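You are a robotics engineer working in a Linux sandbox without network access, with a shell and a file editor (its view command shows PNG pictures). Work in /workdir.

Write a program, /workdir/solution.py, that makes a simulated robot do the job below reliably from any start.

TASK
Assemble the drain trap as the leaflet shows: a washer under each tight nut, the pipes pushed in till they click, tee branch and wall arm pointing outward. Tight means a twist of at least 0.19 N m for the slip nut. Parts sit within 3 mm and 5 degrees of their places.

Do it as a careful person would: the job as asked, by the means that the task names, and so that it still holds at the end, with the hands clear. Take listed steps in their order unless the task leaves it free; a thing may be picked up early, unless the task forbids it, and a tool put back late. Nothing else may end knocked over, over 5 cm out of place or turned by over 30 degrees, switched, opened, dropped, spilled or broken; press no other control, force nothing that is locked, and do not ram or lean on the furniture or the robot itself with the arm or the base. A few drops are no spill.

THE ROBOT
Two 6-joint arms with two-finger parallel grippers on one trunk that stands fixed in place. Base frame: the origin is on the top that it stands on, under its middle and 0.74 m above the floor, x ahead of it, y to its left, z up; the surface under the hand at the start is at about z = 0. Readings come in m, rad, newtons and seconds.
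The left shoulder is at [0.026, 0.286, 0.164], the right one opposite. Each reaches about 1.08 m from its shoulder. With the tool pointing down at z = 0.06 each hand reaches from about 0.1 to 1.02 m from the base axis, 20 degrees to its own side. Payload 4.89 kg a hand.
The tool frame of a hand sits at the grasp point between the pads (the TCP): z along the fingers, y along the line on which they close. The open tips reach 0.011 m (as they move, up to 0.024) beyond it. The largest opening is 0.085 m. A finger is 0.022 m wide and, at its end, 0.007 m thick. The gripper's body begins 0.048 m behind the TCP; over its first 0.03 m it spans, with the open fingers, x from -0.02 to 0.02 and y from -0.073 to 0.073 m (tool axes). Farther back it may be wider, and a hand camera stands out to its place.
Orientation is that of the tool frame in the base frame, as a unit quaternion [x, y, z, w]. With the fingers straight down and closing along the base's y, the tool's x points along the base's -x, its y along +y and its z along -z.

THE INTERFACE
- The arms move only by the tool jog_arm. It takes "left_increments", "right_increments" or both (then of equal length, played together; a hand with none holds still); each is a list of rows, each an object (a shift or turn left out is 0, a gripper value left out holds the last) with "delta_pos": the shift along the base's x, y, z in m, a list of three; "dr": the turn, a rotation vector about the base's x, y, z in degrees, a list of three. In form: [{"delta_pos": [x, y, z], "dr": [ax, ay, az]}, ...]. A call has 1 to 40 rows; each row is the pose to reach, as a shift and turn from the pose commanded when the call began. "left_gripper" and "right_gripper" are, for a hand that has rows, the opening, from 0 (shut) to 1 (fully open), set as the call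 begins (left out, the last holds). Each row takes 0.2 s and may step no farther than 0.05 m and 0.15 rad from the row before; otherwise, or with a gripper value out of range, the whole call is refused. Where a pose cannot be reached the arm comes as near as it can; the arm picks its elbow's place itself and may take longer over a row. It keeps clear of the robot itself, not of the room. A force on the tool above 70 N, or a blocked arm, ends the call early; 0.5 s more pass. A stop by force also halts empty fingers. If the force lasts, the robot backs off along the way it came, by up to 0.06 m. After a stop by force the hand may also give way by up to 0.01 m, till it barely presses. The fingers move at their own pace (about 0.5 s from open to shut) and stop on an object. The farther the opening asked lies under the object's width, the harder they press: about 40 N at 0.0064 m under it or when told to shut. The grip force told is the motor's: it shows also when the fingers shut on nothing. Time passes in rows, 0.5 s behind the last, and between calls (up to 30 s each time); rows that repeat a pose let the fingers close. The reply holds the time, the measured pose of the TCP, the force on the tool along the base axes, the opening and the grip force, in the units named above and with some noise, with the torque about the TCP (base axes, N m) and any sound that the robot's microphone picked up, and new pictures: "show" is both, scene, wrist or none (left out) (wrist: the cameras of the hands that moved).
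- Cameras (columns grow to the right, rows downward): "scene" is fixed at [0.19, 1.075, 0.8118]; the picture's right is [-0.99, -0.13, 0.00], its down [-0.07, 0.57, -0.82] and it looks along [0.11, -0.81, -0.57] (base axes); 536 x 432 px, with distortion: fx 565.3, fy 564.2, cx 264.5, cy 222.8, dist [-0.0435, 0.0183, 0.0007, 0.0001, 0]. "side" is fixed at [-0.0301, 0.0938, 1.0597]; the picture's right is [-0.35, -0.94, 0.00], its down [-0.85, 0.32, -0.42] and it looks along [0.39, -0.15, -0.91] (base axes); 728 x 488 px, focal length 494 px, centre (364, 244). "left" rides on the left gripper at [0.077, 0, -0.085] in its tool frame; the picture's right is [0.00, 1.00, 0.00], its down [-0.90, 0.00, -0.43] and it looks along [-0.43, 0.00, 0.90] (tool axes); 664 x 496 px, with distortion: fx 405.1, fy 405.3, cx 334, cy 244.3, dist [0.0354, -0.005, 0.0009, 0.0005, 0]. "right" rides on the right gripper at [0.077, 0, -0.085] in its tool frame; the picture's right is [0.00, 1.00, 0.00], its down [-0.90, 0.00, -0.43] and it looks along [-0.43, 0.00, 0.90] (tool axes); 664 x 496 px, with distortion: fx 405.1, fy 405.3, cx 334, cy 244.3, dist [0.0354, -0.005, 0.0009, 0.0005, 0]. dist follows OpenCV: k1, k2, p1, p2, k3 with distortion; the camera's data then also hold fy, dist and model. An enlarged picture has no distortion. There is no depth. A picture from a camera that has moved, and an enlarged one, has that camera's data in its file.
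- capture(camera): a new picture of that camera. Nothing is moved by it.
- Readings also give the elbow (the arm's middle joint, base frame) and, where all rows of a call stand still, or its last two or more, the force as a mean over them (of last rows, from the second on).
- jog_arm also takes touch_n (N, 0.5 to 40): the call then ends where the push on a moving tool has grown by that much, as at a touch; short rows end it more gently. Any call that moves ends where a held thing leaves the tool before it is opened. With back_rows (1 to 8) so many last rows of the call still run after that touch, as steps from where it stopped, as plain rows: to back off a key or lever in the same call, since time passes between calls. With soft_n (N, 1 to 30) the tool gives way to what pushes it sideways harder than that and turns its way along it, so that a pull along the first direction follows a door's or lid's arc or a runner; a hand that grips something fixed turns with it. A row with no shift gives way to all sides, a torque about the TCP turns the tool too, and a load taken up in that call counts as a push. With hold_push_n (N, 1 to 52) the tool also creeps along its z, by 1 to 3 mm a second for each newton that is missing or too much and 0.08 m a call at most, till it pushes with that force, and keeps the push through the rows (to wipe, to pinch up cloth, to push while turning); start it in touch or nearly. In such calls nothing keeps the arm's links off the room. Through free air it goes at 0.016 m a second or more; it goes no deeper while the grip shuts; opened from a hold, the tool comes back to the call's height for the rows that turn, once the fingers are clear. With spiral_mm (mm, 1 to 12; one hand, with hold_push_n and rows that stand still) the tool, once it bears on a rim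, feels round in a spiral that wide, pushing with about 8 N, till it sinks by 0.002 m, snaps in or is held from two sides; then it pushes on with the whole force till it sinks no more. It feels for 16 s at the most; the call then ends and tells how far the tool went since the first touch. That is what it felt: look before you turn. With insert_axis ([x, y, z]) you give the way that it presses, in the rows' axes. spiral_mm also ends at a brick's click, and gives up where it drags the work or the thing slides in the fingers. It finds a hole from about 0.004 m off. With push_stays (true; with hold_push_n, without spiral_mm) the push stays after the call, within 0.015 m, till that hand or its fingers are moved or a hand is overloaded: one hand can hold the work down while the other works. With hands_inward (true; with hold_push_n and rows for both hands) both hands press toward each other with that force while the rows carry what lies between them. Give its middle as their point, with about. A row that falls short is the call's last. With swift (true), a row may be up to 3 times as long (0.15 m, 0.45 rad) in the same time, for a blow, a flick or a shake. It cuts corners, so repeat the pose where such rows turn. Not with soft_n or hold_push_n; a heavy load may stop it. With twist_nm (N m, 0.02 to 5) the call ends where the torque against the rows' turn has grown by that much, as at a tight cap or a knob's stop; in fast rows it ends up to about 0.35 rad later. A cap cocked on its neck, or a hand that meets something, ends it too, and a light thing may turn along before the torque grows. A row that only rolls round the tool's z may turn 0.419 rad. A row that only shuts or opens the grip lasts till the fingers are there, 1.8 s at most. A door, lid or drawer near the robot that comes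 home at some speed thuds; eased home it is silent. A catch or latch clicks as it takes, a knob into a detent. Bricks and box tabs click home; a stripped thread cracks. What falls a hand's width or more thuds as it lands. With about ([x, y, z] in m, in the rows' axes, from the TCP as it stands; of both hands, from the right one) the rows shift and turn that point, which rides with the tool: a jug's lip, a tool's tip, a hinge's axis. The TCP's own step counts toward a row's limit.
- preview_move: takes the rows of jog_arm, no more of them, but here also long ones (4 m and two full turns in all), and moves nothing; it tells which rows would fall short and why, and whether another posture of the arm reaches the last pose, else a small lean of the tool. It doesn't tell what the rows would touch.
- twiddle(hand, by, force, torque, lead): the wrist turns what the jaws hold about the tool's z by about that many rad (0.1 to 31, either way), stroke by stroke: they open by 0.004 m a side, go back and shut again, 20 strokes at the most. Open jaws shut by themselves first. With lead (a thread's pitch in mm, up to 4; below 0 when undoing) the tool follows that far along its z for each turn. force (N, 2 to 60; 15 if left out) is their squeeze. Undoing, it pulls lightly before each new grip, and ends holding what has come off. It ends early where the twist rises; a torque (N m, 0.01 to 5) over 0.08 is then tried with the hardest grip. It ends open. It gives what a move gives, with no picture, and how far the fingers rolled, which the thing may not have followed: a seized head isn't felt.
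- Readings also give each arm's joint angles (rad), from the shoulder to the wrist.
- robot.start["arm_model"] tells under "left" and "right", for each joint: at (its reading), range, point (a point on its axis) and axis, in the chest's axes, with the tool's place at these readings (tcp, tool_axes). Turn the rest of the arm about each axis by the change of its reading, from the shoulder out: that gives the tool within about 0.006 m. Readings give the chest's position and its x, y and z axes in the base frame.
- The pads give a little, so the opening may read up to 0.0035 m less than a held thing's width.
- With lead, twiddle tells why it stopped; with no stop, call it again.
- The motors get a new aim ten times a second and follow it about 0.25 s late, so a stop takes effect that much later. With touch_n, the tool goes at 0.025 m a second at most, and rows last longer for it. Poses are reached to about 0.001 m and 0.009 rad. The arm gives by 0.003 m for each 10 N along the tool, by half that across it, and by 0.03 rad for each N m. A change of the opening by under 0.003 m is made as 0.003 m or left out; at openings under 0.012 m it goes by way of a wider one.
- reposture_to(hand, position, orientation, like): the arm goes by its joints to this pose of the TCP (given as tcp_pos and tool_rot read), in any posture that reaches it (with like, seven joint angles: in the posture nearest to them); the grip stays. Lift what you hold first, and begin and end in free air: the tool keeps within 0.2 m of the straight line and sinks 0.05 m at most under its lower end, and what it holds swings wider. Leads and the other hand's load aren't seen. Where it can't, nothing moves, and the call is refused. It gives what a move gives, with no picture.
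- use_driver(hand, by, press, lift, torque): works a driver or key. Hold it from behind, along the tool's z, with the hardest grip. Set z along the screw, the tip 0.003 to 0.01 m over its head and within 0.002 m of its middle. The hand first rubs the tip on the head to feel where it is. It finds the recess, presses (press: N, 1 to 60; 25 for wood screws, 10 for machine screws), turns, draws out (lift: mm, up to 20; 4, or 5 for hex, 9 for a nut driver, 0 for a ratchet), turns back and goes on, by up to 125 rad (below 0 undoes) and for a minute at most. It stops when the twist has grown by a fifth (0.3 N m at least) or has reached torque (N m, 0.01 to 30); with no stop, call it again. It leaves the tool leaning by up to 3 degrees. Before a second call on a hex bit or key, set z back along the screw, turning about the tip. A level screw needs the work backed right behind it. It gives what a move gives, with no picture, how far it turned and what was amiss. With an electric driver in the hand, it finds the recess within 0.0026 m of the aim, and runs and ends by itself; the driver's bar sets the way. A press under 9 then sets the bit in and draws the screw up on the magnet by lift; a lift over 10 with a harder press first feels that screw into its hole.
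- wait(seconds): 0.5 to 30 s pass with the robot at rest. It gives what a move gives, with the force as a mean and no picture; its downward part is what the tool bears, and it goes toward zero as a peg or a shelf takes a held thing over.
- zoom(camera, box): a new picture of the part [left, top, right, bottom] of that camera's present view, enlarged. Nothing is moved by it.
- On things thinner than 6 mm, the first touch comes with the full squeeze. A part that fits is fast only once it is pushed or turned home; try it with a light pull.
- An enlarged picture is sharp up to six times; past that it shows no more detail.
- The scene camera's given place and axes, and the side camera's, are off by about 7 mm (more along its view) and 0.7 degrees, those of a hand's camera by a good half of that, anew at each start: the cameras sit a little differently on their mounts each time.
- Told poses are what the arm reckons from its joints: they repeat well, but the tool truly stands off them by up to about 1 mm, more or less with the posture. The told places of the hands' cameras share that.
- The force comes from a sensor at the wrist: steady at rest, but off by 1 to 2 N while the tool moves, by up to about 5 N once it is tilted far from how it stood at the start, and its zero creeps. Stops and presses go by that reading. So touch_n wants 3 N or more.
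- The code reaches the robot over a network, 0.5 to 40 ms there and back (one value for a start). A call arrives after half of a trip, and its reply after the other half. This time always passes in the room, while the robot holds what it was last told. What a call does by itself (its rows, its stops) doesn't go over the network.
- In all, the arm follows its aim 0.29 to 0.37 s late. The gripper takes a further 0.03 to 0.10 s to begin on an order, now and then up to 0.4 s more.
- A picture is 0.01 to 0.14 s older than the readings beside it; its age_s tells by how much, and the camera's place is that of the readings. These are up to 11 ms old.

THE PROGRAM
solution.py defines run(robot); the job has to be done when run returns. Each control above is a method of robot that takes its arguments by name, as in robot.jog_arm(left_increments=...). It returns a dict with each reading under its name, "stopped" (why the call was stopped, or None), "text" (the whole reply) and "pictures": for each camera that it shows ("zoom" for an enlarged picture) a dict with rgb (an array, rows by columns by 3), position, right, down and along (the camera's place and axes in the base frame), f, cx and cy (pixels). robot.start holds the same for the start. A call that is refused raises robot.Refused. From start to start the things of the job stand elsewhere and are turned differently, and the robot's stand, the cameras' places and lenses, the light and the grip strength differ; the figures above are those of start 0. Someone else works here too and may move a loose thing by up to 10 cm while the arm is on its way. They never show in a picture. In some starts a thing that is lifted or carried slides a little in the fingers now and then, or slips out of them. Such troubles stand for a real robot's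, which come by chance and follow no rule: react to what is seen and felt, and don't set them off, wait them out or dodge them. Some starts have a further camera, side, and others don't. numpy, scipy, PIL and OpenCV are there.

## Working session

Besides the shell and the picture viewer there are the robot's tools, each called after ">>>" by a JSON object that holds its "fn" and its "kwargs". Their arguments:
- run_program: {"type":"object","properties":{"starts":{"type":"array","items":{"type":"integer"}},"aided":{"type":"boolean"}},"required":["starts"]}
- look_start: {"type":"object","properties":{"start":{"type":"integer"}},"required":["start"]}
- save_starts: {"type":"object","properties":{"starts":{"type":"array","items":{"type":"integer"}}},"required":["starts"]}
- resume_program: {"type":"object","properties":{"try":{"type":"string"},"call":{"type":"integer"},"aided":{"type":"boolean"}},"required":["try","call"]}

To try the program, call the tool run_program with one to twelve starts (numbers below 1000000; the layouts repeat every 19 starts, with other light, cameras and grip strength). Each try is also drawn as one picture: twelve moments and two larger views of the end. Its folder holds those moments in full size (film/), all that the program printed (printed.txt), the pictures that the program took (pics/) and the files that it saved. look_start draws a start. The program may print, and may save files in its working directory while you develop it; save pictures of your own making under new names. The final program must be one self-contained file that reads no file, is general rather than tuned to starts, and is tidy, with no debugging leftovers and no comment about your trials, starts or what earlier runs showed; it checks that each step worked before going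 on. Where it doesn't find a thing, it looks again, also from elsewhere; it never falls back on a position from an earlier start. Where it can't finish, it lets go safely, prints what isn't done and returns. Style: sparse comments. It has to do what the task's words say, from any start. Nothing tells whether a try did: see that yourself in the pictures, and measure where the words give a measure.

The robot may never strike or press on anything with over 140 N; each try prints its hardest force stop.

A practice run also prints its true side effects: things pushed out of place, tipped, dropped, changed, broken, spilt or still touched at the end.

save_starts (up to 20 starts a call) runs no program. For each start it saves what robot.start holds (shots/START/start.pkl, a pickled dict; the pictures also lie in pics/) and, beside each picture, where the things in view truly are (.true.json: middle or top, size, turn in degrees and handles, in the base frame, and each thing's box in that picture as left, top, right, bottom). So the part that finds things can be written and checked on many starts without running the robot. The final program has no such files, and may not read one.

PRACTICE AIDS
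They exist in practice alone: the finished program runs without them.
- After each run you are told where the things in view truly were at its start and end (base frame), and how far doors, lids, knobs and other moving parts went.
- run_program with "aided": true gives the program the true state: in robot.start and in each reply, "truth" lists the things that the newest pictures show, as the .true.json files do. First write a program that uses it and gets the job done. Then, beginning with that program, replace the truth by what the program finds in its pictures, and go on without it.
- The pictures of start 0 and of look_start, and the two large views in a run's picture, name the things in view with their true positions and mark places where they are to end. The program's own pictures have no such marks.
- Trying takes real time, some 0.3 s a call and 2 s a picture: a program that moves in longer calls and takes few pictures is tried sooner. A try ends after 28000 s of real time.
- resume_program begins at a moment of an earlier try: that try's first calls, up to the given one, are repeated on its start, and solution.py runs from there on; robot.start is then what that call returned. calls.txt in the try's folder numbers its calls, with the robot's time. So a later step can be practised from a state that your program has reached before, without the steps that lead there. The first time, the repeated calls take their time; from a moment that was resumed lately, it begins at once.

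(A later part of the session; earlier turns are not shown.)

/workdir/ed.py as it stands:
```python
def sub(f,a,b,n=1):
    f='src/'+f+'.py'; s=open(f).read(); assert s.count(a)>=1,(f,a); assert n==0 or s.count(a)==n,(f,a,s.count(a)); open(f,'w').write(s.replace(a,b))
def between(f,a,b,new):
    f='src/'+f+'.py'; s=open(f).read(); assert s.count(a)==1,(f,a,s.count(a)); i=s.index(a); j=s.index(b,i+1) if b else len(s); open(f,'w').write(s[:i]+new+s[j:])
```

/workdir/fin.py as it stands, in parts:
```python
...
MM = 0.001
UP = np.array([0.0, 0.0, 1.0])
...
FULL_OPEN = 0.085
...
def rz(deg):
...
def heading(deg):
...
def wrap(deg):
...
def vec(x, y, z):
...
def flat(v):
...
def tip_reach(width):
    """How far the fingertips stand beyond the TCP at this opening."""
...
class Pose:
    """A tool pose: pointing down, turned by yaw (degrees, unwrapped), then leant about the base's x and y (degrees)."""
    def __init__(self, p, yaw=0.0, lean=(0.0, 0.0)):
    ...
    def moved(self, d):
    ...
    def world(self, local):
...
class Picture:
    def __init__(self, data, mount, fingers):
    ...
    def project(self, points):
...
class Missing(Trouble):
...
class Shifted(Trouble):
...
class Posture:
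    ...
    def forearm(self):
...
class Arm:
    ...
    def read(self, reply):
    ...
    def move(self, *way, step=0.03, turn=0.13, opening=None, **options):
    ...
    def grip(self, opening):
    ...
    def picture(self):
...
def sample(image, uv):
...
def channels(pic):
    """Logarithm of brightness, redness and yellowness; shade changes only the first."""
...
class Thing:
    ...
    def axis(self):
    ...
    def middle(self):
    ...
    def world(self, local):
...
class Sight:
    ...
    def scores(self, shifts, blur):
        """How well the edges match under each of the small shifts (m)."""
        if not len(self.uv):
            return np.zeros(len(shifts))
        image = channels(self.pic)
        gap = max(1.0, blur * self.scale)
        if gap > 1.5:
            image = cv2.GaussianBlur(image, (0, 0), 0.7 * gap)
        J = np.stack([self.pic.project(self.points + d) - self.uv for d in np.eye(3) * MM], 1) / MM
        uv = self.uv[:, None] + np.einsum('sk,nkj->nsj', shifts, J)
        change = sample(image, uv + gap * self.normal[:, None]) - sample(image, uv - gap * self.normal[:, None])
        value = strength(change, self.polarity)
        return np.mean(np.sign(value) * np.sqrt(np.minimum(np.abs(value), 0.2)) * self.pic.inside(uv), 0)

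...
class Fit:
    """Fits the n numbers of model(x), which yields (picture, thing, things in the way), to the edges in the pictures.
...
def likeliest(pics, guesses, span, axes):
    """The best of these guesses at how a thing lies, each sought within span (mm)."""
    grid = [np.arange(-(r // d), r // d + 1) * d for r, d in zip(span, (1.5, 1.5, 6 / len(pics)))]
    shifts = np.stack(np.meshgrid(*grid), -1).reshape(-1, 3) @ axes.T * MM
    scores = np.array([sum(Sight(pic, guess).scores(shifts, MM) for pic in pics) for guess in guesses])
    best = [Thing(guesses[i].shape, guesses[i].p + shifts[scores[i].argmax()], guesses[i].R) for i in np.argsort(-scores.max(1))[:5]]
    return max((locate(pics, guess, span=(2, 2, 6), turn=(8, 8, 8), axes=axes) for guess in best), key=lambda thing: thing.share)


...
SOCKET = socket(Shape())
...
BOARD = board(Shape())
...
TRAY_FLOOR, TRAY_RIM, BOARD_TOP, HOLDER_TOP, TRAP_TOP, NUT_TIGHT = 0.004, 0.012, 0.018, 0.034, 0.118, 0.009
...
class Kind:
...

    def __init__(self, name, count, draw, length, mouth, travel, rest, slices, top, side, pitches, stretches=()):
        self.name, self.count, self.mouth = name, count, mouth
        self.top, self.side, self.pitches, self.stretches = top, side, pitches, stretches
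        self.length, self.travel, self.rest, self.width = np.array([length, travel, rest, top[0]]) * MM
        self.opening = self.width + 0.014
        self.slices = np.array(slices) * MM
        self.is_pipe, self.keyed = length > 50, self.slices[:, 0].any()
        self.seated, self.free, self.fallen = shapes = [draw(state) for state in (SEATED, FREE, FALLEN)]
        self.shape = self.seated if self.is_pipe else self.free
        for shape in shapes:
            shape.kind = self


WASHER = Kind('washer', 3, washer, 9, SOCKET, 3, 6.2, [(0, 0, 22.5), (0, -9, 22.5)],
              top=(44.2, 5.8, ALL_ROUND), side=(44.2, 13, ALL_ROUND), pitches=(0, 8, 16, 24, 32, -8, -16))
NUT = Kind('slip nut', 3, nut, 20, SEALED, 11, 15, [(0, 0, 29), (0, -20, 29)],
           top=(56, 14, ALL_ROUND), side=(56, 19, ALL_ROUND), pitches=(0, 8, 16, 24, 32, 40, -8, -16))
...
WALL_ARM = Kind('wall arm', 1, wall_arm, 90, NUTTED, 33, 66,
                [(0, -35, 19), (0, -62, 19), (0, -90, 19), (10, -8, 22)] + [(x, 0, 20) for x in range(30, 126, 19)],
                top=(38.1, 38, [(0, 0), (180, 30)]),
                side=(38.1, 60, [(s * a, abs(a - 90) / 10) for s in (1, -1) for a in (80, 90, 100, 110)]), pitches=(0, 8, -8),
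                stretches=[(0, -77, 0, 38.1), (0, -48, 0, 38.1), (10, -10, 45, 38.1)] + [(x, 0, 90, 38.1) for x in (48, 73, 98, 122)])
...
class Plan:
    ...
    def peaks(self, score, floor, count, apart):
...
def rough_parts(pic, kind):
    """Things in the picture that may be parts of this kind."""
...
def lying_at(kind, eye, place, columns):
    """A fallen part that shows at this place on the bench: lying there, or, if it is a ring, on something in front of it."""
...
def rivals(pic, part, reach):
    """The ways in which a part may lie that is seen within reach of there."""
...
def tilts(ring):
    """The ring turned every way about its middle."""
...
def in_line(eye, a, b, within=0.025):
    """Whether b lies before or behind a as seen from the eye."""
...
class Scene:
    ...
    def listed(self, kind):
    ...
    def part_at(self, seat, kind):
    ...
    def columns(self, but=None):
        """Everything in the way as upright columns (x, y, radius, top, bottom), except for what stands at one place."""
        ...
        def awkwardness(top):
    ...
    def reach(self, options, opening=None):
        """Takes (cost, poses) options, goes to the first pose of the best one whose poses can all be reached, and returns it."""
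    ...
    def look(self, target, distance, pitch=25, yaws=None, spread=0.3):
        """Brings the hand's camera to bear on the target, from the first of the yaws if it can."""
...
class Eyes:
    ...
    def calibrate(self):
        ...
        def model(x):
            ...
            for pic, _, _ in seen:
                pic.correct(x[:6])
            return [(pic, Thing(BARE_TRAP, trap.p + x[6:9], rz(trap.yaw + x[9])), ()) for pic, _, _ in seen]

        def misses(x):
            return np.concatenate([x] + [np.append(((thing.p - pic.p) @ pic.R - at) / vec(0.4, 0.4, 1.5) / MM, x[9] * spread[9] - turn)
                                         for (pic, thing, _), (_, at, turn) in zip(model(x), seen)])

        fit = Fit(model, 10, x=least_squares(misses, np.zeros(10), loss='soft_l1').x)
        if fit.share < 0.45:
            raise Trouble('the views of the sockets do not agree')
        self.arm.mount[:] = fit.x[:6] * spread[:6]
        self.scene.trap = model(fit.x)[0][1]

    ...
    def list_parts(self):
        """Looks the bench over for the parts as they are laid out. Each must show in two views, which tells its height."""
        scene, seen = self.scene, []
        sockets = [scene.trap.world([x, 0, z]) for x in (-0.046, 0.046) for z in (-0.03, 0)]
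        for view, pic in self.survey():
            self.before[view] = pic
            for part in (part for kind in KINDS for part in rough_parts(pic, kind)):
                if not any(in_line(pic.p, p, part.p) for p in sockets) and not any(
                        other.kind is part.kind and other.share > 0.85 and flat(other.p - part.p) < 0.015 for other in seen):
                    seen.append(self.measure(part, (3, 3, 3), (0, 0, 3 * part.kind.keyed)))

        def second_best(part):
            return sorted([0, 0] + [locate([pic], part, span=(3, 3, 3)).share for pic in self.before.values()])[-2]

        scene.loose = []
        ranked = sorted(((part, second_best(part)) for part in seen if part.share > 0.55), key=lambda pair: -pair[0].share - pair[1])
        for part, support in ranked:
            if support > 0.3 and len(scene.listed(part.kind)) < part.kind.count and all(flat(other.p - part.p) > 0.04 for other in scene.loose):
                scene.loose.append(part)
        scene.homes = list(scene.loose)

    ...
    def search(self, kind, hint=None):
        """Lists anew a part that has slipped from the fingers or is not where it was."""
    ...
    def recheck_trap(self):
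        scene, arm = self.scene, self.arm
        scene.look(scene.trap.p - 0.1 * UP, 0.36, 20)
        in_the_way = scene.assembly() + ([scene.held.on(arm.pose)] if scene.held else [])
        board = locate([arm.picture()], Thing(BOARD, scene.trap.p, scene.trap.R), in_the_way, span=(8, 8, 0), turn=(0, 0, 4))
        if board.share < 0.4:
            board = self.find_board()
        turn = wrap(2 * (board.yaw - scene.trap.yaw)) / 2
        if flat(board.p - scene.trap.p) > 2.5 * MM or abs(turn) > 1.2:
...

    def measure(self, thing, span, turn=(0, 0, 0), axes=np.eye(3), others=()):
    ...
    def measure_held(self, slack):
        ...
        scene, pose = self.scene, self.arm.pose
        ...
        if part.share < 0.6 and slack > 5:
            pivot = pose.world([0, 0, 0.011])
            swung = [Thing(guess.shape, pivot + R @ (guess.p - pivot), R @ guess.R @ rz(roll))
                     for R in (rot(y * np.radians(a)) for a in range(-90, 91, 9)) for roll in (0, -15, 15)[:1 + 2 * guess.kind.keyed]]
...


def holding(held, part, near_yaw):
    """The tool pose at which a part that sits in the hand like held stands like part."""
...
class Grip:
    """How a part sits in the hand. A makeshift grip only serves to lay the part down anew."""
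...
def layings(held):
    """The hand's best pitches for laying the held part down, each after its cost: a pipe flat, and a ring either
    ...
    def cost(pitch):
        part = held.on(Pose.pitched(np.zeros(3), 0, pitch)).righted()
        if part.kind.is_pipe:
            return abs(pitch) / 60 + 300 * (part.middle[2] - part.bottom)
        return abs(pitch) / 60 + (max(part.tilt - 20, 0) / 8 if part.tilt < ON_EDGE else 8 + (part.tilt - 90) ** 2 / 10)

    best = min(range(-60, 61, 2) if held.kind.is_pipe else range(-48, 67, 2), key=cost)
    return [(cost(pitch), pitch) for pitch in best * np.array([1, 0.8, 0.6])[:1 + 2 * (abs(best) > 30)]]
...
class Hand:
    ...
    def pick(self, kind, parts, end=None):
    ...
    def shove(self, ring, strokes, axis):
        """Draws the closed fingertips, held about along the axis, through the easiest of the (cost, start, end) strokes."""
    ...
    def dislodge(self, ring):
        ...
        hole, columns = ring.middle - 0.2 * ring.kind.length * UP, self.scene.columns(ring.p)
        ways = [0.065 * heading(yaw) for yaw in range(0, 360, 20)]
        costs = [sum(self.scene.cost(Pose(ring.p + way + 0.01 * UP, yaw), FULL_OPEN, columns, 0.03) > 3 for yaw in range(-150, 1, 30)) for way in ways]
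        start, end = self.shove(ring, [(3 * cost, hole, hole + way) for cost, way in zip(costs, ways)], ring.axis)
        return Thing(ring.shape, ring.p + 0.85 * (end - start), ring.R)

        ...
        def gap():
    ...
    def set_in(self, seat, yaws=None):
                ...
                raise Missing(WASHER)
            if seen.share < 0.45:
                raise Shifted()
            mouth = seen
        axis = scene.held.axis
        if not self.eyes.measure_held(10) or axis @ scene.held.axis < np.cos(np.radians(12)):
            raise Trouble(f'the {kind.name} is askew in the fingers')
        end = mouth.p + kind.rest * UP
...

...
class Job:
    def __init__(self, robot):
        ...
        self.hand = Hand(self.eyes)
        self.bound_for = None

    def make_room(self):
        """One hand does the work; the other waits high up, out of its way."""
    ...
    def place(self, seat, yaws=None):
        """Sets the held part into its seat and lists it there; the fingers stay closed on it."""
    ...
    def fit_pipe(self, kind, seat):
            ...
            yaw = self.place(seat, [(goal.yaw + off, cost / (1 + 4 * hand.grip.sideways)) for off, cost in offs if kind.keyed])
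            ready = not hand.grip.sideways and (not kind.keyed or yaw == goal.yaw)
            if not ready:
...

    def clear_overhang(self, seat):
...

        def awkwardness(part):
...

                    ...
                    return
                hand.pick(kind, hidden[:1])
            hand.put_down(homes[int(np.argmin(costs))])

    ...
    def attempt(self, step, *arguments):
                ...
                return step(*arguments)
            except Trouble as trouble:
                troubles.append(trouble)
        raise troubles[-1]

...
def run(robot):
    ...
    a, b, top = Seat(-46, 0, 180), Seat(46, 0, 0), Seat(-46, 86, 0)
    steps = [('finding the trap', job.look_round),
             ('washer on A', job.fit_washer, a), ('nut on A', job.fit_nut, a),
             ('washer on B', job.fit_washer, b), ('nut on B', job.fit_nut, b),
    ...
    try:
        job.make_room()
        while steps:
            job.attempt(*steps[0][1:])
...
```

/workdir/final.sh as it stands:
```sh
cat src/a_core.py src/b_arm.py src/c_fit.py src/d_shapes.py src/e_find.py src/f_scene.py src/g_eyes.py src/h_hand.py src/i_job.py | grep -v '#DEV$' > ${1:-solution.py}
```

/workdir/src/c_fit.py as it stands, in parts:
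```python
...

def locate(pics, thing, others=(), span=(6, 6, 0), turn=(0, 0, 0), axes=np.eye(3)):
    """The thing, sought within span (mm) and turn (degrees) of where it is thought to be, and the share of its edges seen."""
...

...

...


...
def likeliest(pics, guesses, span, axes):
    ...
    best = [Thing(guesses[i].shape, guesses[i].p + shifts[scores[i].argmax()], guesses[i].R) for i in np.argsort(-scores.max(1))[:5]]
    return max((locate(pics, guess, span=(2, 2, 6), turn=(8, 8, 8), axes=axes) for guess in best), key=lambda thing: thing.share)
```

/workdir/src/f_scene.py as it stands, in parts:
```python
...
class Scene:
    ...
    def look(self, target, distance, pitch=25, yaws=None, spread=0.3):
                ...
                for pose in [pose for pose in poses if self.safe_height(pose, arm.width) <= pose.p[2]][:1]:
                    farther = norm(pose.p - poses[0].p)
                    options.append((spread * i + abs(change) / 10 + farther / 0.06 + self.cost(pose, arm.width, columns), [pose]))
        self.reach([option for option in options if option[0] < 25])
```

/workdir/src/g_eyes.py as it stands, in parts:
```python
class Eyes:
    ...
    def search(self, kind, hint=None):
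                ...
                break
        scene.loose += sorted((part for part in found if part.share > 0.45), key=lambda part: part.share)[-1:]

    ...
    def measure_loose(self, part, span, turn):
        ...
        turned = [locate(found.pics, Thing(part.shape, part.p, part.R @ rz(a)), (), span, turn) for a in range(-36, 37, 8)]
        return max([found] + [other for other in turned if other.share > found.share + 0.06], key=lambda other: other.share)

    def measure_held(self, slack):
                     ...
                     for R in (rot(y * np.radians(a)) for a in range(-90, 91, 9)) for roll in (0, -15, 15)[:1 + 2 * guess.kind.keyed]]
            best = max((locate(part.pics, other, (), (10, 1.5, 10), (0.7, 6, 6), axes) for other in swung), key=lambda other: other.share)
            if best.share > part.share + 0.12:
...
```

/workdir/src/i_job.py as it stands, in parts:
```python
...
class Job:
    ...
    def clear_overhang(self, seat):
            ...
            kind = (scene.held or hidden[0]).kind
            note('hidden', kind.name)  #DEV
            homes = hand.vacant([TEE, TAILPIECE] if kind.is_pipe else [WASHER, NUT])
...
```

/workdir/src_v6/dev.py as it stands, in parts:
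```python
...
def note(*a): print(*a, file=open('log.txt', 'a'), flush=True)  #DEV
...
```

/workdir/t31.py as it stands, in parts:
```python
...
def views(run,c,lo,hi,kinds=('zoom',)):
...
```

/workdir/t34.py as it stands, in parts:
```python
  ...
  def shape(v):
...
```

```bash
cd /workdir && sed -i "s#'src/\([a-z_]*\)\.py'#'\1'#" t1.py && python3 t1.py && cat > t2.py <<'EOF'
from ed import *
sub('c_fit', '''def locate(pics''', '''def clearest(things):
    return max(things, key=lambda thing: thing.share)


def locate(pics''')
sub('c_fit', '''    return max((locate(pics, guess, span=(2, 2, 6), turn=(8, 8, 8), axes=axes) for guess in best), key=lambda thing: thing.share)''',
 '''    return clearest(locate(pics, guess, span=(2, 2, 6), turn=(8, 8, 8), axes=axes) for guess in best)''')
sub('g_eyes', '''        scene.loose += sorted((part for part in found if part.share > 0.45), key=lambda part: part.share)[-1:]''',
'''        if found and clearest(found).share > 0.45:
            scene.loose.append(clearest(found))''')
sub('g_eyes', '''return max([found] + [other for other in turned if other.share > found.share + 0.06], key=lambda other: other.share)''',
'''return clearest([found] + [other for other in turned if other.share > found.share + 0.06])''')
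sub('g_eyes', '''best = max((locate(part.pics, other, (), (10, 1.5, 10), (0.7, 6, 6), axes) for other in swung), key=lambda other: other.share)''',
'''best = clearest(locate(part.pics, other, (), (10, 1.5, 10), (0.7, 6, 6), axes) for other in swung)''')
EOF
python3 t2.py; for f in src/[a-i]_*.py; do grep -nv '#DEV$' $f | awk -v f=$f '{s=$0; sub(/^[0-9]*:/,"",s); if (length(s)>120) print f":"$0}'; done
```

```text
src/a_core.py:66:    return float(np.interp(width, [0.02, 0.038, 0.044, 0.052, 0.07, 0.085], [0.0243, 0.0232, 0.0222, 0.0208, 0.0165, 0.011]))
src/b_arm.py:41:        return np.vstack([np.linspace(self.shoulder * [1, 1, 0], self.shoulder, 5), self.shoulder - np.outer([0.4, 0.8, 1.2], self.offset),
src/c_fit.py:124:        """Middles and radii of the discs along a part's axis and the balls along its branch, and how far they reach up."""
src/c_fit.py:166:        passing = np.sum((self.middle - points) * to, 1, keepdims=True) + 1.05 * self.shape.size * np.linspace(-1, 1, 60)
src/c_fit.py:173:            hidden |= ((h > 0) & (h < length) & (r2 >= inner * (inner + 0.8 * MM)) & (r2 < (outer - 0.4 * MM) ** 2)).any(1)
src/c_fit.py:212:        self.normal = normal * np.sign(np.sum(normal * (pic.project(self.points + 1e-4 * out[self.use]) - self.uv), 1))[:, None]
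src/c_fit.py:237:        profile = np.mean([sample(channels(self.pic), lines + t * self.along[:, None]) for t in (-3, -1.5, 0, 1.5, 3)], 0)
src/c_fit.py:286:    """The thing, sought within span (mm) and turn (degrees) of where it is thought to be, and the share of its edges seen."""
src/c_fit.py:292:        grid = [np.arange(-(r // d), r // d + 1) * d for r, d in zip(reach, (step, step, max(2 * step, reach[2] / 2.01)))]
src/c_fit.py:327:            i, j = np.clip(np.round(points[:2] * far / (far - points[2] - nearer[:, None]) / cell).astype(int) + 40, 0, 80)
src/c_fit.py:330:            scores = np.array([np.einsum('pij,p->ij', windows[at], weight) for at in zip(d, i, j)]) / (weight.sum() + 10)
src/c_fit.py:333:                shift = (np.array(np.unravel_index(scores[s].argmax(), scores.shape[1:])) - k) * cell * (1 - nearer[s] / far)
src/c_fit.py:343:    best = [Thing(guesses[i].shape, guesses[i].p + shifts[scores[i].argmax()], guesses[i].R) for i in np.argsort(-scores.max(1))[:5]]
src/d_shapes.py:87:    """A kind of part, in mm. Its frame has z up its axis and x along its branch; length runs from there to its lower end.
src/d_shapes.py:111:           top=(48.5, 22, [(180 + s * a, cost) for s in (1, -1) for a, cost in ((45, 0), (75, 0.5), (105, 1.5), (135, 3))]),
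src/d_shapes.py:117:                side=(38.1, 60, [(s * a, abs(a - 90) / 10) for s in (1, -1) for a in (80, 90, 100, 110)]), pitches=(0, 8, -8),
src/d_shapes.py:118:                stretches=[(0, -77, 0, 38.1), (0, -48, 0, 38.1), (10, -10, 45, 38.1)] + [(x, 0, 90, 38.1) for x in (48, 73, 98, 122)])
src/e_find.py:53:                bands = [(u < 0) & (np.abs(sign * v - width / 2 - d * margin / 2) < margin / 2) for sign in (1, -1) for d in (-1, 1)]
src/e_find.py:81:        return [(p - 0.06 * heading(a), a) for _, p, at in plan.peaks(score, 0.1, 2, 0.04) for a in (yaw[at], yaw[at] + 180)]
src/e_find.py:113:    """Places on the bench where something of this kind's colour shows, other than in an earlier picture or the known things."""
src/e_find.py:121:        change = np.clip(np.minimum(change[..., 1], colour[..., 1]) / 0.25 - 0.5, 0, 1) * (colour[..., 1] > colour[..., 2])
src/e_find.py:133:    """A fallen part that shows at this place on the bench: lying there, or, if it is a ring, on something in front of it."""
src/f_scene.py:3:HAND_BODY = [(0, 0, -90, 38), (0, 0, -125, 42), (0, 0, -160, 45), (0, 0, -200, 45), (0, 0, -242, 55), (77, 0, -97, 28), (50, 0, -118, 25)]
src/f_scene.py:61:        return next((part for part in self.fitted if part.kind is kind and norm(part.p - seat.p - kind.rest * UP) < 0.02), None)
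src/f_scene.py:72:            cup, wedge = (*home.p[:2], 0.024, HOLDER_TOP, 0), (*home.world([0.108, 0, 0])[:2], 0.02, home.p[2] - 0.015, 0)
src/f_scene.py:91:        """How awkward a pose is among these columns, or also under them; infinite where it is out of reach or touches."""
src/f_scene.py:97:        p, disc, round_ = np.vstack([posture.forearm(), p]), np.append(np.zeros(9), disc), np.append(np.full(9, 0.06), round_)
src/f_scene.py:160:        """Takes (cost, poses) options, goes to the first pose of the best one whose poses can all be reached, and returns it."""
src/f_scene.py:185:                    options.append((spread * i + abs(change) / 10 + farther / 0.06 + self.cost(pose, arm.width, columns), [pose]))
src/g_eyes.py:33:        for yaw, distance, pitch in ((0, 0.22, 25), (90, 0.19, 0), (-30, 0.3, 20), (-90, 0.19, 5), (-130, 0.26, -10), (-190, 0.2, 15)):
src/g_eyes.py:54:            return np.concatenate([x] + [np.append(((thing.p - pic.p) @ pic.R - at) / vec(0.4, 0.4, 1.5) / MM, x[9] * spread[9] - turn)
src/g_eyes.py:65:        """Whether a grey label covers the middle of this long side of the wooden board; None if the view does not tell."""
src/g_eyes.py:69:            self.scene.look(face, 0.28, -8, wrap(trap.yaw - side * 90 + 55) - 55 + turn + np.array([0, -20, 20, -40, 40]))
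src/g_eyes.py:74:        for grid in ((xs, [60 * side, 68 * side], [-100]), (xs[abs(xs) > 79], [75 * side], zs), (xs[abs(xs) < 68], [75 * side], zs)):
src/g_eyes.py:98:        """Looks the bench over for the parts as they are laid out. Each must show in two views, which tells its height."""
src/g_eyes.py:105:                        other.kind is part.kind and other.share > 0.85 and flat(other.p - part.p) < 0.015 for other in seen):
src/g_eyes.py:113:        ranked = sorted(((part, second_best(part)) for part in seen if part.share > 0.55), key=lambda pair: -pair[0].share - pair[1])
src/g_eyes.py:115:            if support > 0.3 and len(scene.listed(part.kind)) < part.kind.count and all(flat(other.p - part.p) > 0.04 for other in scene.loose):
src/g_eyes.py:134:        for pitch, turns in ((25, (0, -30, 30, -60, 60, -100, 100, -140, 140)), (5, (-90, 90, -60, 60, -130, 130, 180, -180, 0))):
src/g_eyes.py:137:        guesses, ray = (rivals(pics[0], part, 0.03), pics[0].p - part.middle) if part.kind.is_pipe else (tilts(part), part.ray)
src/g_eyes.py:154:            for guesses in [lying_at(kind, pic.p, p, scene.columns()) for p in news] + [[part] for part in rough_parts(pic, kind)]:
src/g_eyes.py:169:                if part.bottom > -0.008 and all(norm(part.middle - other.middle) > 0.006 for other in scene.listed(kind)):
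src/g_eyes.py:180:        board = locate([arm.picture()], Thing(BOARD, scene.trap.p, scene.trap.R), in_the_way, span=(8, 8, 0), turn=(0, 0, 4))
src/g_eyes.py:198:        turned = [locate(found.pics, Thing(part.shape, part.p, part.R @ rz(a)), (), span, turn) for a in range(-36, 37, 8)]
src/g_eyes.py:211:                     for R in (rot(y * np.radians(a)) for a in range(-90, 91, 9)) for roll in (0, -15, 15)[:1 + 2 * guess.kind.keyed]]
src/h_hand.py:59:                cost = 16 + 15 * (part.tilt < 15) + abs(roll) / 4 + layings(held)[0][0] + 60 * flat(pose.p - part.middle)
src/h_hand.py:69:        pitches += [(pitch, kind.side, cost + 15 * (part.tilt < 30)) for pitch, cost in ((55, 8), (65, 7), (75, 9), (90, 13))]
src/h_hand.py:73:    grips = [(grip_round(kind, offset, pitch), cost + extra) for pitch, way, cost in pitches for offset, extra in way[2]]
src/h_hand.py:88:        tips = [pose.world(np.column_stack([x, sign * (opening / 2 + y), 0 * x + tip_reach(opening)])) for sign in (1, -1)]
src/h_hand.py:115:            seen = (self.eyes.measure_loose if turn > 3 else self.eyes.measure)(part, span, turn * np.array([fallen, fallen, fallen or kind.keyed]))
src/h_hand.py:186:            pose = pose.moved(vec(*place + 0.02 * on_edge * part.axis[:2], TRAY_FLOOR) - vec(*part.middle[:2], part.bottom))
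src/h_hand.py:207:        """Draws the closed fingertips, held about along the axis, through the easiest of the (cost, start, end) strokes."""
src/h_hand.py:229:        """Tips over a ring that stands on its edge; toward its lower end it comes to lie upright. Returns it as it should lie."""
src/h_hand.py:232:        start, end = self.shove(ring, [(5 * (sign > 0), top - sign * run_up * way, top + sign * 0.022 * way) for sign in signs], UP)
src/h_hand.py:241:        costs = [sum(self.scene.cost(Pose(ring.p + way + 0.01 * UP, yaw), FULL_OPEN, columns, 0.03) > 3 for yaw in range(-150, 1, 30)) for way in ways]
src/h_hand.py:264:        """Lowers the held part by travel to its end, feeling for the opening if it lands on a rim, but not so far that the
src/h_hand.py:286:            on_rim = not arm.move(above(travel - 0.006), step=0.001, touch_n=touch) and gap() > travel - min(0.004, travel / 2)
src/h_hand.py:294:            if arm.move(above(short if self.kind.is_pipe else -0.004), step=0.002, touch_n=5) and (short < -0.004 or not self.kind.is_pipe):
src/h_hand.py:308:            if seen.share < 0.45 and kind is NUT and locate(seen.pics, Thing(SOCKET, mouth.p), held, (8, 8, 1)).share > 0.7:
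src/h_hand.py:346:            self.arm.move(holding(scene.held, Thing(None, end - 0.005 * UP, rz(yaw)), self.arm.aim.yaw), step=0.004, touch_n=3)
src/i_job.py:22:        self.spare.go(Pose([0.46, -0.15, 0.32]), Pose([0.29, 0.02, 0.32]), Pose([0.25, -0.02, 0.55]), Pose([0.25, -0.05, 0.78], 0, (30, -30)))
src/i_job.py:46:            self.hand.pick(kind, in_the_way or [part for part in parts if part.shape is kind.fallen] or parts, self.bound_for)
src/i_job.py:61:                scene.look(expected.middle, 0.2, 15, self.arm.aim.yaw + turn + np.array([0, -30, 30, -70, 70, -120, 120]))
src/i_job.py:155:            if arm.clicks > clicks or arm.stopped or arm.force[2] - zero > 38 or (loaded_at or 0) - arm.pose.p[2] > 0.007:
src/i_job.py:197:            offs = [(off, 2 * abs(off)) for off in (0, 8, -8)] + [(off, 17 + abs(off) / 8) for off in range(-120, 121, 15)]
src/i_job.py:198:            yaw = self.place(seat, [(goal.yaw + off, cost / (1 + 4 * hand.grip.sideways)) for off, cost in offs if kind.keyed])
src/i_job.py:229:        while scene.held or (hidden := [part for part in scene.loose if part.kind is not WALL_ARM and awkwardness(part) > 8]):
```

```bash
cd /workdir && bash final.sh before.py && cat > t3.py <<'EOF'
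from ed import *
# a_core
sub('a_core', '''    return float(np.interp(width, [0.02, 0.038, 0.044, 0.052, 0.07, 0.085], [0.0243, 0.0232, 0.0222, 0.0208, 0.0165, 0.011]))''',
'''    return float(np.interp(width / MM, [20, 38, 44, 52, 70, 85], [24.3, 23.2, 22.2, 20.8, 16.5, 11.0])) * MM''')
# b_arm
sub('b_arm', '''self.shoulder, 5), self.shoulder - np.outer([0.4, 0.8, 1.2], self.offset),''', '''self.shoulder, 5),
                          self.shoulder - np.outer([0.4, 0.8, 1.2], self.offset),''')
# c_fit
sub('c_fit', '''"""Middles and radii of the discs along a part's axis and the balls along its branch, and how far they reach up."""''',
 '''"""Middles, radii and upward reach of the discs along a part's axis and of the balls along its branch."""''')
sub('c_fit', '''        passing = np.sum((self.middle - points) * to, 1, keepdims=True) + 1.05 * self.shape.size * np.linspace(-1, 1, 60)
''', '''        nearest = np.sum((self.middle - points) * to, 1, keepdims=True)
        passing = nearest + 1.05 * self.shape.size * np.linspace(-1, 1, 60)
''')
sub('c_fit', '''            hidden |= ((h > 0) & (h < length) & (r2 >= inner * (inner + 0.8 * MM)) & (r2 < (outer - 0.4 * MM) ** 2)).any(1)
''', '''            in_wall = (r2 >= inner * (inner + 0.8 * MM)) & (r2 < (outer - 0.4 * MM) ** 2)
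            hidden |= (in_wall & (h > 0) & (h < length)).any(1)
''')
sub('c_fit', '''        self.normal = normal * np.sign(np.sum(normal * (pic.project(self.points + 1e-4 * out[self.use]) - self.uv), 1))[:, None]
''', '''        outward = pic.project(self.points + 1e-4 * out[self.use]) - self.uv
        self.normal = normal * np.sign(np.sum(normal * outward, 1))[:, None]
''')
sub('c_fit', '''        profile = np.mean([sample(channels(self.pic), lines + t * self.along[:, None]) for t in (-3, -1.5, 0, 1.5, 3)], 0)
''', '''        image = channels(self.pic)
        profile = np.mean([sample(image, lines + t * self.along[:, None]) for t in (-3, -1.5, 0, 1.5, 3)], 0)
''')
sub('c_fit', '''"""The thing, sought within span (mm) and turn (degrees) of where it is thought to be, and the share of its edges seen."""''',
 '''"""The thing as found within span (mm) and turn (degrees) of the guess, with the share of its edges seen."""''')
sub('c_fit', '''def locate(pics''', '''def lattice(span, steps):
    grid = [np.arange(-(r // d), r // d + 1) * d for r, d in zip(span, steps)]
    return np.stack(np.meshgrid(*grid), -1).reshape(-1, 3)


def locate(pics''')
sub('c_fit', '''        grid = [np.arange(-(r // d), r // d + 1) * d for r, d in zip(reach, (step, step, max(2 * step, reach[2] / 2.01)))]
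        shifts = np.stack(np.meshgrid(*grid), -1).reshape(-1, 3) @ axes.T
''', '''        shifts = lattice(reach, (step, step, max(2 * step, reach[2] / 2.01))) @ axes.T
''')
sub('c_fit', '''    grid = [np.arange(-(r // d), r // d + 1) * d for r, d in zip(span, (1.5, 1.5, 6 / len(pics)))]
    shifts = np.stack(np.meshgrid(*grid), -1).reshape(-1, 3) @ axes.T * MM
''', '''    shifts = lattice(span, (1.5, 1.5, 6 / len(pics))) @ axes.T * MM
''')
sub('c_fit', '''            i, j = np.clip(np.round(points[:2] * far / (far - points[2] - nearer[:, None]) / cell).astype(int) + 40, 0, 80)
''', '''            cells = points[:2] * far / (far - points[2] - nearer[:, None]) / cell
            i, j = np.clip(np.round(cells).astype(int) + 40, 0, 80)
''')
sub('c_fit', '''for at in zip(d, i, j)]) / (weight.sum() + 10)
''', '''for at in zip(d, i, j)])
            scores /= weight.sum() + 10
''')
sub('c_fit', '''                shift = (np.array(np.unravel_index(scores[s].argmax(), scores.shape[1:])) - k) * cell * (1 - nearer[s] / far)
''', '''                peak = np.array(np.unravel_index(scores[s].argmax(), scores.shape[1:]))
                shift = (peak - k) * cell * (1 - nearer[s] / far)
''')
sub('c_fit', '''guesses[i].R) for i in np.argsort(-scores.max(1))[:5]]''', '''guesses[i].R)
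            for i in np.argsort(-scores.max(1))[:5]]''')
# d_shapes
between('d_shapes', '''    """A kind of part, in mm.''', '''    def __init__(self, name''', '''    """A kind of part, in mm. Its frame has z up its axis and x along its branch; length runs from there to its foot.
    It meets mouth on its socket, sinks in by travel and rests that high over it. Slices (x, z, radius) enclose it.
    Taken from the top or from the side, it has a width, the fingers reach down it by a bite, and the hand may be turned
    round it by certain offsets, each at a cost. A pipe has straight stretches (x, z, slope, width) to be lifted by."""

''')
sub('d_shapes', '''for s in (1, -1) for a, cost in ((45, 0), (75, 0.5), (105, 1.5), (135, 3))]),''', '''for s in (1, -1)
                           for a, cost in ((45, 0), (75, 0.5), (105, 1.5), (135, 3))]),''')
sub('d_shapes', '''(80, 90, 100, 110)]), pitches=(0, 8, -8),''', '''(80, 90, 100, 110)]),
                pitches=(0, 8, -8),''')
sub('d_shapes', '''(10, -10, 45, 38.1)] + [(x, 0, 90, 38.1)''', '''(10, -10, 45, 38.1)]
                + [(x, 0, 90, 38.1)''')
# e_find
sub('e_find', '''< margin / 2) for sign in (1, -1) for d in (-1, 1)]''', '''< margin / 2)
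                         for sign in (1, -1) for d in (-1, 1)]''')
sub('e_find', '''plan.peaks(score, 0.1, 2, 0.04) for a in''', '''plan.peaks(score, 0.1, 2, 0.04)
                for a in''')
sub('e_find', '''"""Places on the bench where something of this kind's colour shows, other than in an earlier picture or the known things."""''',
'''"""Places where something of this kind's colour shows that is neither in an earlier picture nor a known thing."""''')
sub('e_find', '''/ 0.25 - 0.5, 0, 1) * (colour[..., 1] > colour[..., 2])''', '''/ 0.25 - 0.5, 0, 1)
        change *= colour[..., 1] > colour[..., 2]''')
sub('e_find', '''"""A fallen part that shows at this place on the bench: lying there, or, if it is a ring, on something in front of it."""''',
'''"""A fallen part that shows at this place on the bench: lying there or, if it is a ring, on something before it."""''')
# f_scene
sub('f_scene', '''(0, 0, -242, 55), (77, 0, -97, 28)''', '''(0, 0, -242, 55),
             (77, 0, -97, 28)''')
sub('f_scene', '''        return next((part for part in self.fitted if part.kind is kind and norm(part.p - seat.p - kind.rest * UP) < 0.02), None)
''', '''        end = seat.p + kind.rest * UP
        return next((part for part in self.fitted if part.kind is kind and norm(part.p - end) < 0.02), None)
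''')
sub('f_scene', '''            cup, wedge = (*home.p[:2], 0.024, HOLDER_TOP, 0), (*home.world([0.108, 0, 0])[:2], 0.02, home.p[2] - 0.015, 0)
''', '''            cup = (*home.p[:2], 0.024, HOLDER_TOP, 0)
            wedge = (*home.world([0.108, 0, 0])[:2], 0.02, home.p[2] - 0.015, 0)
''')
sub('f_scene', '''"""How awkward a pose is among these columns, or also under them; infinite where it is out of reach or touches."""''',
'''"""How awkward a pose is among these columns, or also under them; infinite if it is out of reach or touches."""''')
sub('f_scene', '''        p, disc, round_ = np.vstack([posture.forearm(), p]), np.append(np.zeros(9), disc), np.append(np.full(9, 0.06), round_)
''', '''        p = np.vstack([posture.forearm(), p])
        disc, round_ = np.append(np.zeros(9), disc), np.append(np.full(9, 0.06), round_)
''')
sub('f_scene', '''"""Takes (cost, poses) options, goes to the first pose of the best one whose poses can all be reached, and returns it."""''',
'''"""Of the (cost, poses) options, takes the best whose poses can all be reached, and goes to its first pose."""''')
sub('f_scene', '''                    farther = norm(pose.p - poses[0].p)
                    options.append((spread * i + abs(change) / 10 + farther / 0.06 + self.cost(pose, arm.width, columns), [pose]))
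''', '''                    cost = spread * i + abs(change) / 10 + norm(pose.p - poses[0].p) / 0.06
                    options.append((cost + self.cost(pose, arm.width, columns), [pose]))
''')
# g_eyes
sub('g_eyes', '''(-30, 0.3, 20), (-90, 0.19, 5)''', '''(-30, 0.3, 20),
                                     (-90, 0.19, 5)''')
between('g_eyes', '''            return np.concatenate([x] + [np.append(''', '''        fit = Fit(model, 10''', '''            rows = [np.append(((thing.p - pic.p) @ pic.R - at) / vec(0.4, 0.4, 1.5) / MM, x[9] * spread[9] - turn)
                    for (pic, thing, _), (_, at, turn) in zip(model(x), seen)]
            return np.concatenate([x] + rows)

''')
sub('g_eyes', '''"""Whether a grey label covers the middle of this long side of the wooden board; None if the view does not tell."""''',
'''"""Whether a grey label covers the middle of this long side of the board; None if the view does not tell."""''')
sub('g_eyes', '''        try:
            self.scene.look(face, 0.28, -8, wrap(trap.yaw - side * 90 + 55) - 55 + turn + np.array([0, -20, 20, -40, 40]))
''', '''        yaw = wrap(trap.yaw - side * 90 + 55) - 55 + turn
        try:
            self.scene.look(face, 0.28, -8, yaw + np.array([0, -20, 20, -40, 40]))
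''')
sub('g_eyes', '''[-100]), (xs[abs(xs) > 79]''', '''[-100]),
                     (xs[abs(xs) > 79]''')
sub('g_eyes', '''"""Looks the bench over for the parts as they are laid out. Each must show in two views, which tells its height."""''',
'''"""Looks the bench over for the parts as they are laid out. Each must show in two views."""''')
sub('g_eyes', '''                if not any(in_line(pic.p, p, part.p) for p in sockets) and not any(
                        other.kind is part.kind and other.share > 0.85 and flat(other.p - part.p) < 0.015 for other in seen):
''', '''                sure = [other.p for other in seen if other.kind is part.kind and other.share > 0.85]
                if not any(in_line(pic.p, p, part.p) for p in sockets) and all(flat(p - part.p) > 0.015 for p in sure):
''')
between('g_eyes', '''        ranked = sorted(((part, second_best''', '''                scene.loose.append(part)
                note''', '''        supported = [(part, second_best(part)) for part in seen if part.share > 0.55]
        for part, support in sorted(supported, key=lambda pair: -pair[0].share - pair[1]):
            apart = all(flat(other.p - part.p) > 0.04 for other in scene.loose)
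            if support > 0.3 and apart and len(scene.listed(part.kind)) < part.kind.count:
''')
sub('g_eyes', '''-140, 140)), (5, (-90''', '''-140, 140)),
                             (5, (-90''')
sub('g_eyes', '''        guesses, ray = (rivals(pics[0], part, 0.03), pics[0].p - part.middle) if part.kind.is_pipe else (tilts(part), part.ray)
''', '''        if part.kind.is_pipe:
            guesses, ray = rivals(pics[0], part, 0.03), pics[0].p - part.middle
        else:
            guesses, ray = tilts(part), part.ray
''')
sub('g_eyes', '''            for guesses in [lying_at(kind, pic.p, p, scene.columns()) for p in news] + [[part] for part in rough_parts(pic, kind)]:
''', '''            fallen = [lying_at(kind, pic.p, p, scene.columns()) for p in news]
            for guesses in fallen + [[part] for part in rough_parts(pic, kind)]:
''')
sub('g_eyes', '''                if part.bottom > -0.008 and all(norm(part.middle - other.middle) > 0.006 for other in scene.listed(kind)):
''', '''                unlisted = all(norm(part.middle - other.middle) > 0.006 for other in scene.listed(kind))
                if unlisted and part.bottom > -0.008:
''')
sub('g_eyes', '''        board = locate([arm.picture()], Thing(BOARD, scene.trap.p, scene.trap.R), in_the_way, span=(8, 8, 0), turn=(0, 0, 4))
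''', '''        board = locate([arm.picture()], Thing(BOARD, scene.trap.p, scene.trap.R), in_the_way, (8, 8, 0), (0, 0, 4))
''')
sub('g_eyes', '''(), span, turn) for a in range(-36, 37, 8)]''', '''(), span, turn)
                  for a in range(-36, 37, 8)]''')
sub('g_eyes', '''            pivot = pose.world([0, 0, 0.011])
''', '''            pivot, rolls = pose.world([0, 0, 0.011]), (0, -15, 15) if guess.kind.keyed else (0,)
''')
sub('g_eyes', '''for roll in (0, -15, 15)[:1 + 2 * guess.kind.keyed]]''', '''for roll in rolls]''')
# h_hand
sub('h_hand', '''                cost = 16 + 15 * (part.tilt < 15) + abs(roll) / 4 + layings(held)[0][0] + 60 * flat(pose.p - part.middle)
                yield Grip(held, width, 4 * MM, False, True), cost
''', '''                cost = 16 + 15 * (part.tilt < 15) + abs(roll) / 4 + 60 * flat(pose.p - part.middle)
                yield Grip(held, width, 4 * MM, False, True), cost + layings(held)[0][0]
''')
sub('h_hand', '''(part.tilt < 30)) for pitch, cost in''', '''(part.tilt < 30))
                    for pitch, cost in''')
sub('h_hand', '''cost + extra) for pitch, way, cost in pitches''', '''cost + extra)
             for pitch, way, cost in pitches''')
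sub('h_hand', '''0 * x + tip_reach(opening)])) for sign in (1, -1)]''', '''0 * x + tip_reach(opening)]))
                for sign in (1, -1)]''')
sub('h_hand', '''            seen = (self.eyes.measure_loose if turn > 3 else self.eyes.measure)(part, span, turn * np.array([fallen, fallen, fallen or kind.keyed]))
''', '''            measure = self.eyes.measure_loose if turn > 3 else self.eyes.measure
            seen = measure(part, span, turn * np.array([fallen, fallen, fallen or kind.keyed]))
''')
sub('h_hand', '''            pose = pose.moved(vec(*place + 0.02 * on_edge * part.axis[:2], TRAY_FLOOR) - vec(*part.middle[:2], part.bottom))
''', '''            foot = vec(*place + 0.02 * on_edge * part.axis[:2], TRAY_FLOOR)
            pose = pose.moved(foot - vec(*part.middle[:2], part.bottom))
''')
sub('h_hand', '''"""Draws the closed fingertips, held about along the axis, through the easiest of the (cost, start, end) strokes."""''',
'''"""Draws the closed fingers, held about along the axis, through the best of the (cost, start, end) strokes."""''')
sub('h_hand', '''"""Tips over a ring that stands on its edge; toward its lower end it comes to lie upright. Returns it as it should lie."""''',
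'''"""Tips over a ring that stands on its edge, best toward its lower end, and returns it as it should lie."""''')
sub('h_hand', '''        start, end = self.shove(ring, [(5 * (sign > 0), top - sign * run_up * way, top + sign * 0.022 * way) for sign in signs], UP)
''', '''        strokes = [(5 * (sign > 0), top - sign * run_up * way, top + sign * 0.022 * way) for sign in signs]
        start, end = self.shove(ring, strokes, UP)
''')
between('h_hand', '''        ways = [0.065 * heading(yaw) for yaw''', '''        return Thing(ring.shape, ring.p + 0.85''', '''        strokes = []
        for way in (0.065 * heading(yaw) for yaw in range(0, 360, 20)):
            poses = [Pose(ring.p + way + 0.01 * UP, yaw) for yaw in range(-150, 1, 30)]
            cramped = sum(self.scene.cost(pose, FULL_OPEN, columns, 0.03) > 3 for pose in poses)
            strokes.append((3 * cramped, hole, hole + way))
        start, end = self.shove(ring, strokes, ring.axis)
''')
between('h_hand', '''        """Lowers the held part by travel''', '''        scene, arm = self.scene, self.arm

        def above''', '''        """Lowers the held part by travel to its end, feeling for the opening if it lands on a rim, but not so far that
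        the fingertips would come below ground. Returns how much of that way is left."""
''')
sub('h_hand', '''            on_rim = not arm.move(above(travel - 0.006), step=0.001, touch_n=touch) and gap() > travel - min(0.004, travel / 2)
''', '''            touched = not arm.move(above(travel - 0.006), step=0.001, touch_n=touch)
            on_rim = touched and gap() > travel - min(0.004, travel / 2)
''')
sub('h_hand', '''            if arm.move(above(short if self.kind.is_pipe else -0.004), step=0.002, touch_n=5) and (short < -0.004 or not self.kind.is_pipe):
''', '''            touched = not arm.move(above(short if self.kind.is_pipe else -0.004), step=0.002, touch_n=5)
            if not touched and (short < -0.004 or not self.kind.is_pipe):
''')
between('h_hand', '''            if seen.share < 0.45 and kind is NUT and locate(''', '''            mouth = seen''', '''            if seen.share < 0.45:
                if kind is NUT and locate(seen.pics, Thing(SOCKET, mouth.p), held, (8, 8, 1)).share > 0.7:
                    scene.fitted.remove(scene.part_at(seat, WASHER))
                    raise Missing(WASHER)
                raise Shifted()
''')
sub('h_hand', '''            self.arm.move(holding(scene.held, Thing(None, end - 0.005 * UP, rz(yaw)), self.arm.aim.yaw), step=0.004, touch_n=3)
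''', '''            lowest = holding(scene.held, Thing(None, end - 0.005 * UP, rz(yaw)), self.arm.aim.yaw)
            self.arm.move(lowest, step=0.004, touch_n=3)
''')
# i_job
sub('i_job', '''Pose([0.25, -0.02, 0.55]), Pose([0.25, -0.05''', '''Pose([0.25, -0.02, 0.55]),
                      Pose([0.25, -0.05''')
sub('i_job', '''            self.hand.pick(kind, in_the_way or [part for part in parts if part.shape is kind.fallen] or parts, self.bound_for)
''', '''            astray = [part for part in parts if part.shape is kind.fallen]
            self.hand.pick(kind, in_the_way or astray or parts, self.bound_for)
''')
sub('i_job', '''                scene.look(expected.middle, 0.2, 15, self.arm.aim.yaw + turn + np.array([0, -30, 30, -70, 70, -120, 120]))
''', '''                yaws = self.arm.aim.yaw + turn + np.array([0, -30, 30, -70, 70, -120, 120])
                scene.look(expected.middle, 0.2, 15, yaws)
''')
sub('i_job', '''            if arm.clicks > clicks or arm.stopped or arm.force[2] - zero > 38 or (loaded_at or 0) - arm.pose.p[2] > 0.007:
''', '''            sliding = loaded_at is not None and loaded_at - arm.pose.p[2] > 0.007
            if arm.clicks > clicks or arm.stopped or arm.force[2] - zero > 38 or sliding:
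''')
between('i_job', '''            offs = [(off, 2 * abs(off))''', '''            ready = not hand.grip''', '''            offs = [(off, 2 * abs(off)) for off in (0, 8, -8)]
            offs += [(off, 17 + abs(off) / 8) for off in range(-120, 121, 15)]
            yaws = [(goal.yaw + off, cost / (1 + 4 * hand.grip.sideways)) for off, cost in offs]
            yaw = self.place(seat, yaws if kind.keyed else None)
''')
between('i_job', '''        self.bound_for = None
        while scene.held or (hidden''', '''            note('hidden',''', '''        def first_hidden():
            return next((part for part in scene.loose if part.kind is not WALL_ARM and awkwardness(part) > 8), None)

        self.bound_for = None
        while part := scene.held or first_hidden():
            kind = part.kind
''')
sub('i_job', "hand.pick(kind, hidden[:1])", "hand.pick(kind, [part])")
EOF
python3 t3.py; for f in src/[a-i]_*.py; do grep -nv '#DEV$' $f | awk -v f=$f '{s=$0; sub(/^[0-9]*:/,"",s); if (length(s)>120) print f":"$0}'; done; bash final.sh fin.py; diff before.py fin.py | grep -c '^[<>]'; python3 -c "import fin"; wc fin.py
```

```text
223
  2041  12420 100105 fin.py
```

```bash
cd /workdir && cat > t4.py <<'EOF'
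from ed import *
between('i_job', "    steps = [('finding the trap'", "             ('washer on A'", "    steps = [('parking the other arm', job.make_room), ('finding the trap', job.look_round),\n")
sub('i_job', "        job.make_room()\n", "")
sub('i_job', '''    except Trouble as trouble:
        print(f'Stopped because {trouble}. Not done: ' + ', '.join(step[0] for step in steps) + '.')
''', '''    except Exception as trouble:
        print(f'Stopped: {trouble}. Not done: ' + ', '.join(step[0] for step in steps) + '.')
        import traceback; note(traceback.format_exc())  #DEV
''')
sub('i_job', '''    except Trouble as trouble:
        print(f'The hand is not back at its resting place because {trouble}.')
''', '''    except Exception as trouble:
        print(f'The hand is not back at its resting place: {trouble}.')
        import traceback; note(traceback.format_exc())  #DEV
''')
EOF
python3 t4.py; bash final.sh fin.py; python3 - <<'EOF'
import ast, re, collections
s = open('/workdir/fin.py').read()
t = ast.parse(s)
words = collections.Counter(re.findall(r'[A-Za-z_][A-Za-z_0-9]*', s))
print('once only:', sorted(w for w, c in words.items() if c == 1 and any(
    (isinstance(n, (ast.FunctionDef, ast.ClassDef)) and n.name == w) or (isinstance(n, ast.Name) and n.id == w and isinstance(n.ctx, ast.Store))
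    or (isinstance(n, ast.Attribute) and n.attr == w and isinstance(n.ctx, ast.Store)) or (isinstance(n, ast.alias) and (n.asname or n.name) == w) for n in ast.walk(t))))
stored = {n.attr for n in ast.walk(t) if isinstance(n, ast.Attribute) and isinstance(n.ctx, ast.Store)}
loaded = {n.attr for n in ast.walk(t) if isinstance(n, ast.Attribute) and isinstance(n.ctx, ast.Load)}
print('attributes never read:', stored - loaded)
for f in ast.walk(t):
    if isinstance(f, ast.FunctionDef):
        st = {n.id for n in ast.walk(f) if isinstance(n, ast.Name) and isinstance(n.ctx, ast.Store)} | {a.arg for a in f.args.args}
        ld = {n.id for n in ast.walk(f) if isinstance(n, ast.Name) and isinstance(n.ctx, ast.Load)}
        un = st - ld - {'_', 'self'}
        if un: print(f.name, 'unused', un)
import builtins, symtable
top = symtable.symtable(s, 'fin', 'exec')
defined = {x.get_name() for x in top.get_symbols() if x.is_assigned() or x.is_imported() or x.is_namespace()} | set(dir(builtins))
def walk(tb):
    for x in tb.get_symbols():
        if x.is_global() and x.is_referenced() and x.get_name() not in defined: print('undefined', tb.get_name(), x.get_name())
    for c in tb.get_children(): walk(c)
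walk(top)
print([l for l in s.splitlines() if re.search(r'\.reply|\.why|\.fit\b|note\(|truth|open\(|#', l)])
EOF
ls; ls *.png | head -80
```

```text
once only: ['block']
attributes never read: {'sights', 'thing', 'block'}
[]
b_arm_old.py
base.py
before.py
build.sh
c_fit_old.py
cal0.npy
cal1.npy
cal12.npy
cal4.npy
cal9.npy
drop.py
e1.py
e10.py
e11.py
e12.py
e13.py
e14.py
e15.py
e2.py
e3.py
e4.py
e5.py
e6.py
e7.py
e8.py
e9.py
ed.py
fall1.py
fall2.py
fall3.py
fall4.py
fin.py
final.sh
jbase.py
kin.py
last.sh
lay.py
log.sh
m1.png
m2.png
m3.png
mk.sh
mont.py
pics
runs
shots
sim.py
solution.py
src
src_v1
src_v2
src_v3
src_v4
src_v5
src_v6
start0
t1.py
t10.py
t11.py
t12.py
t2.py
t20.py
t21.py
t22.py
t23.py
t24.py
t25.py
t26.py
t27.py
t28.py
t29.py
t3.py
t30.py
t31.py
t32.py
t33.py
t34.py
t35.py
t36.py
t37.py
t38.py
t39.py
t4.py
t5.py
t6.py
t7.py
t8.py
t9.py
tools.py
x1.py
x2.py
x3.py
x4.py
x5.py
m1.png
m2.png
m3.png
```

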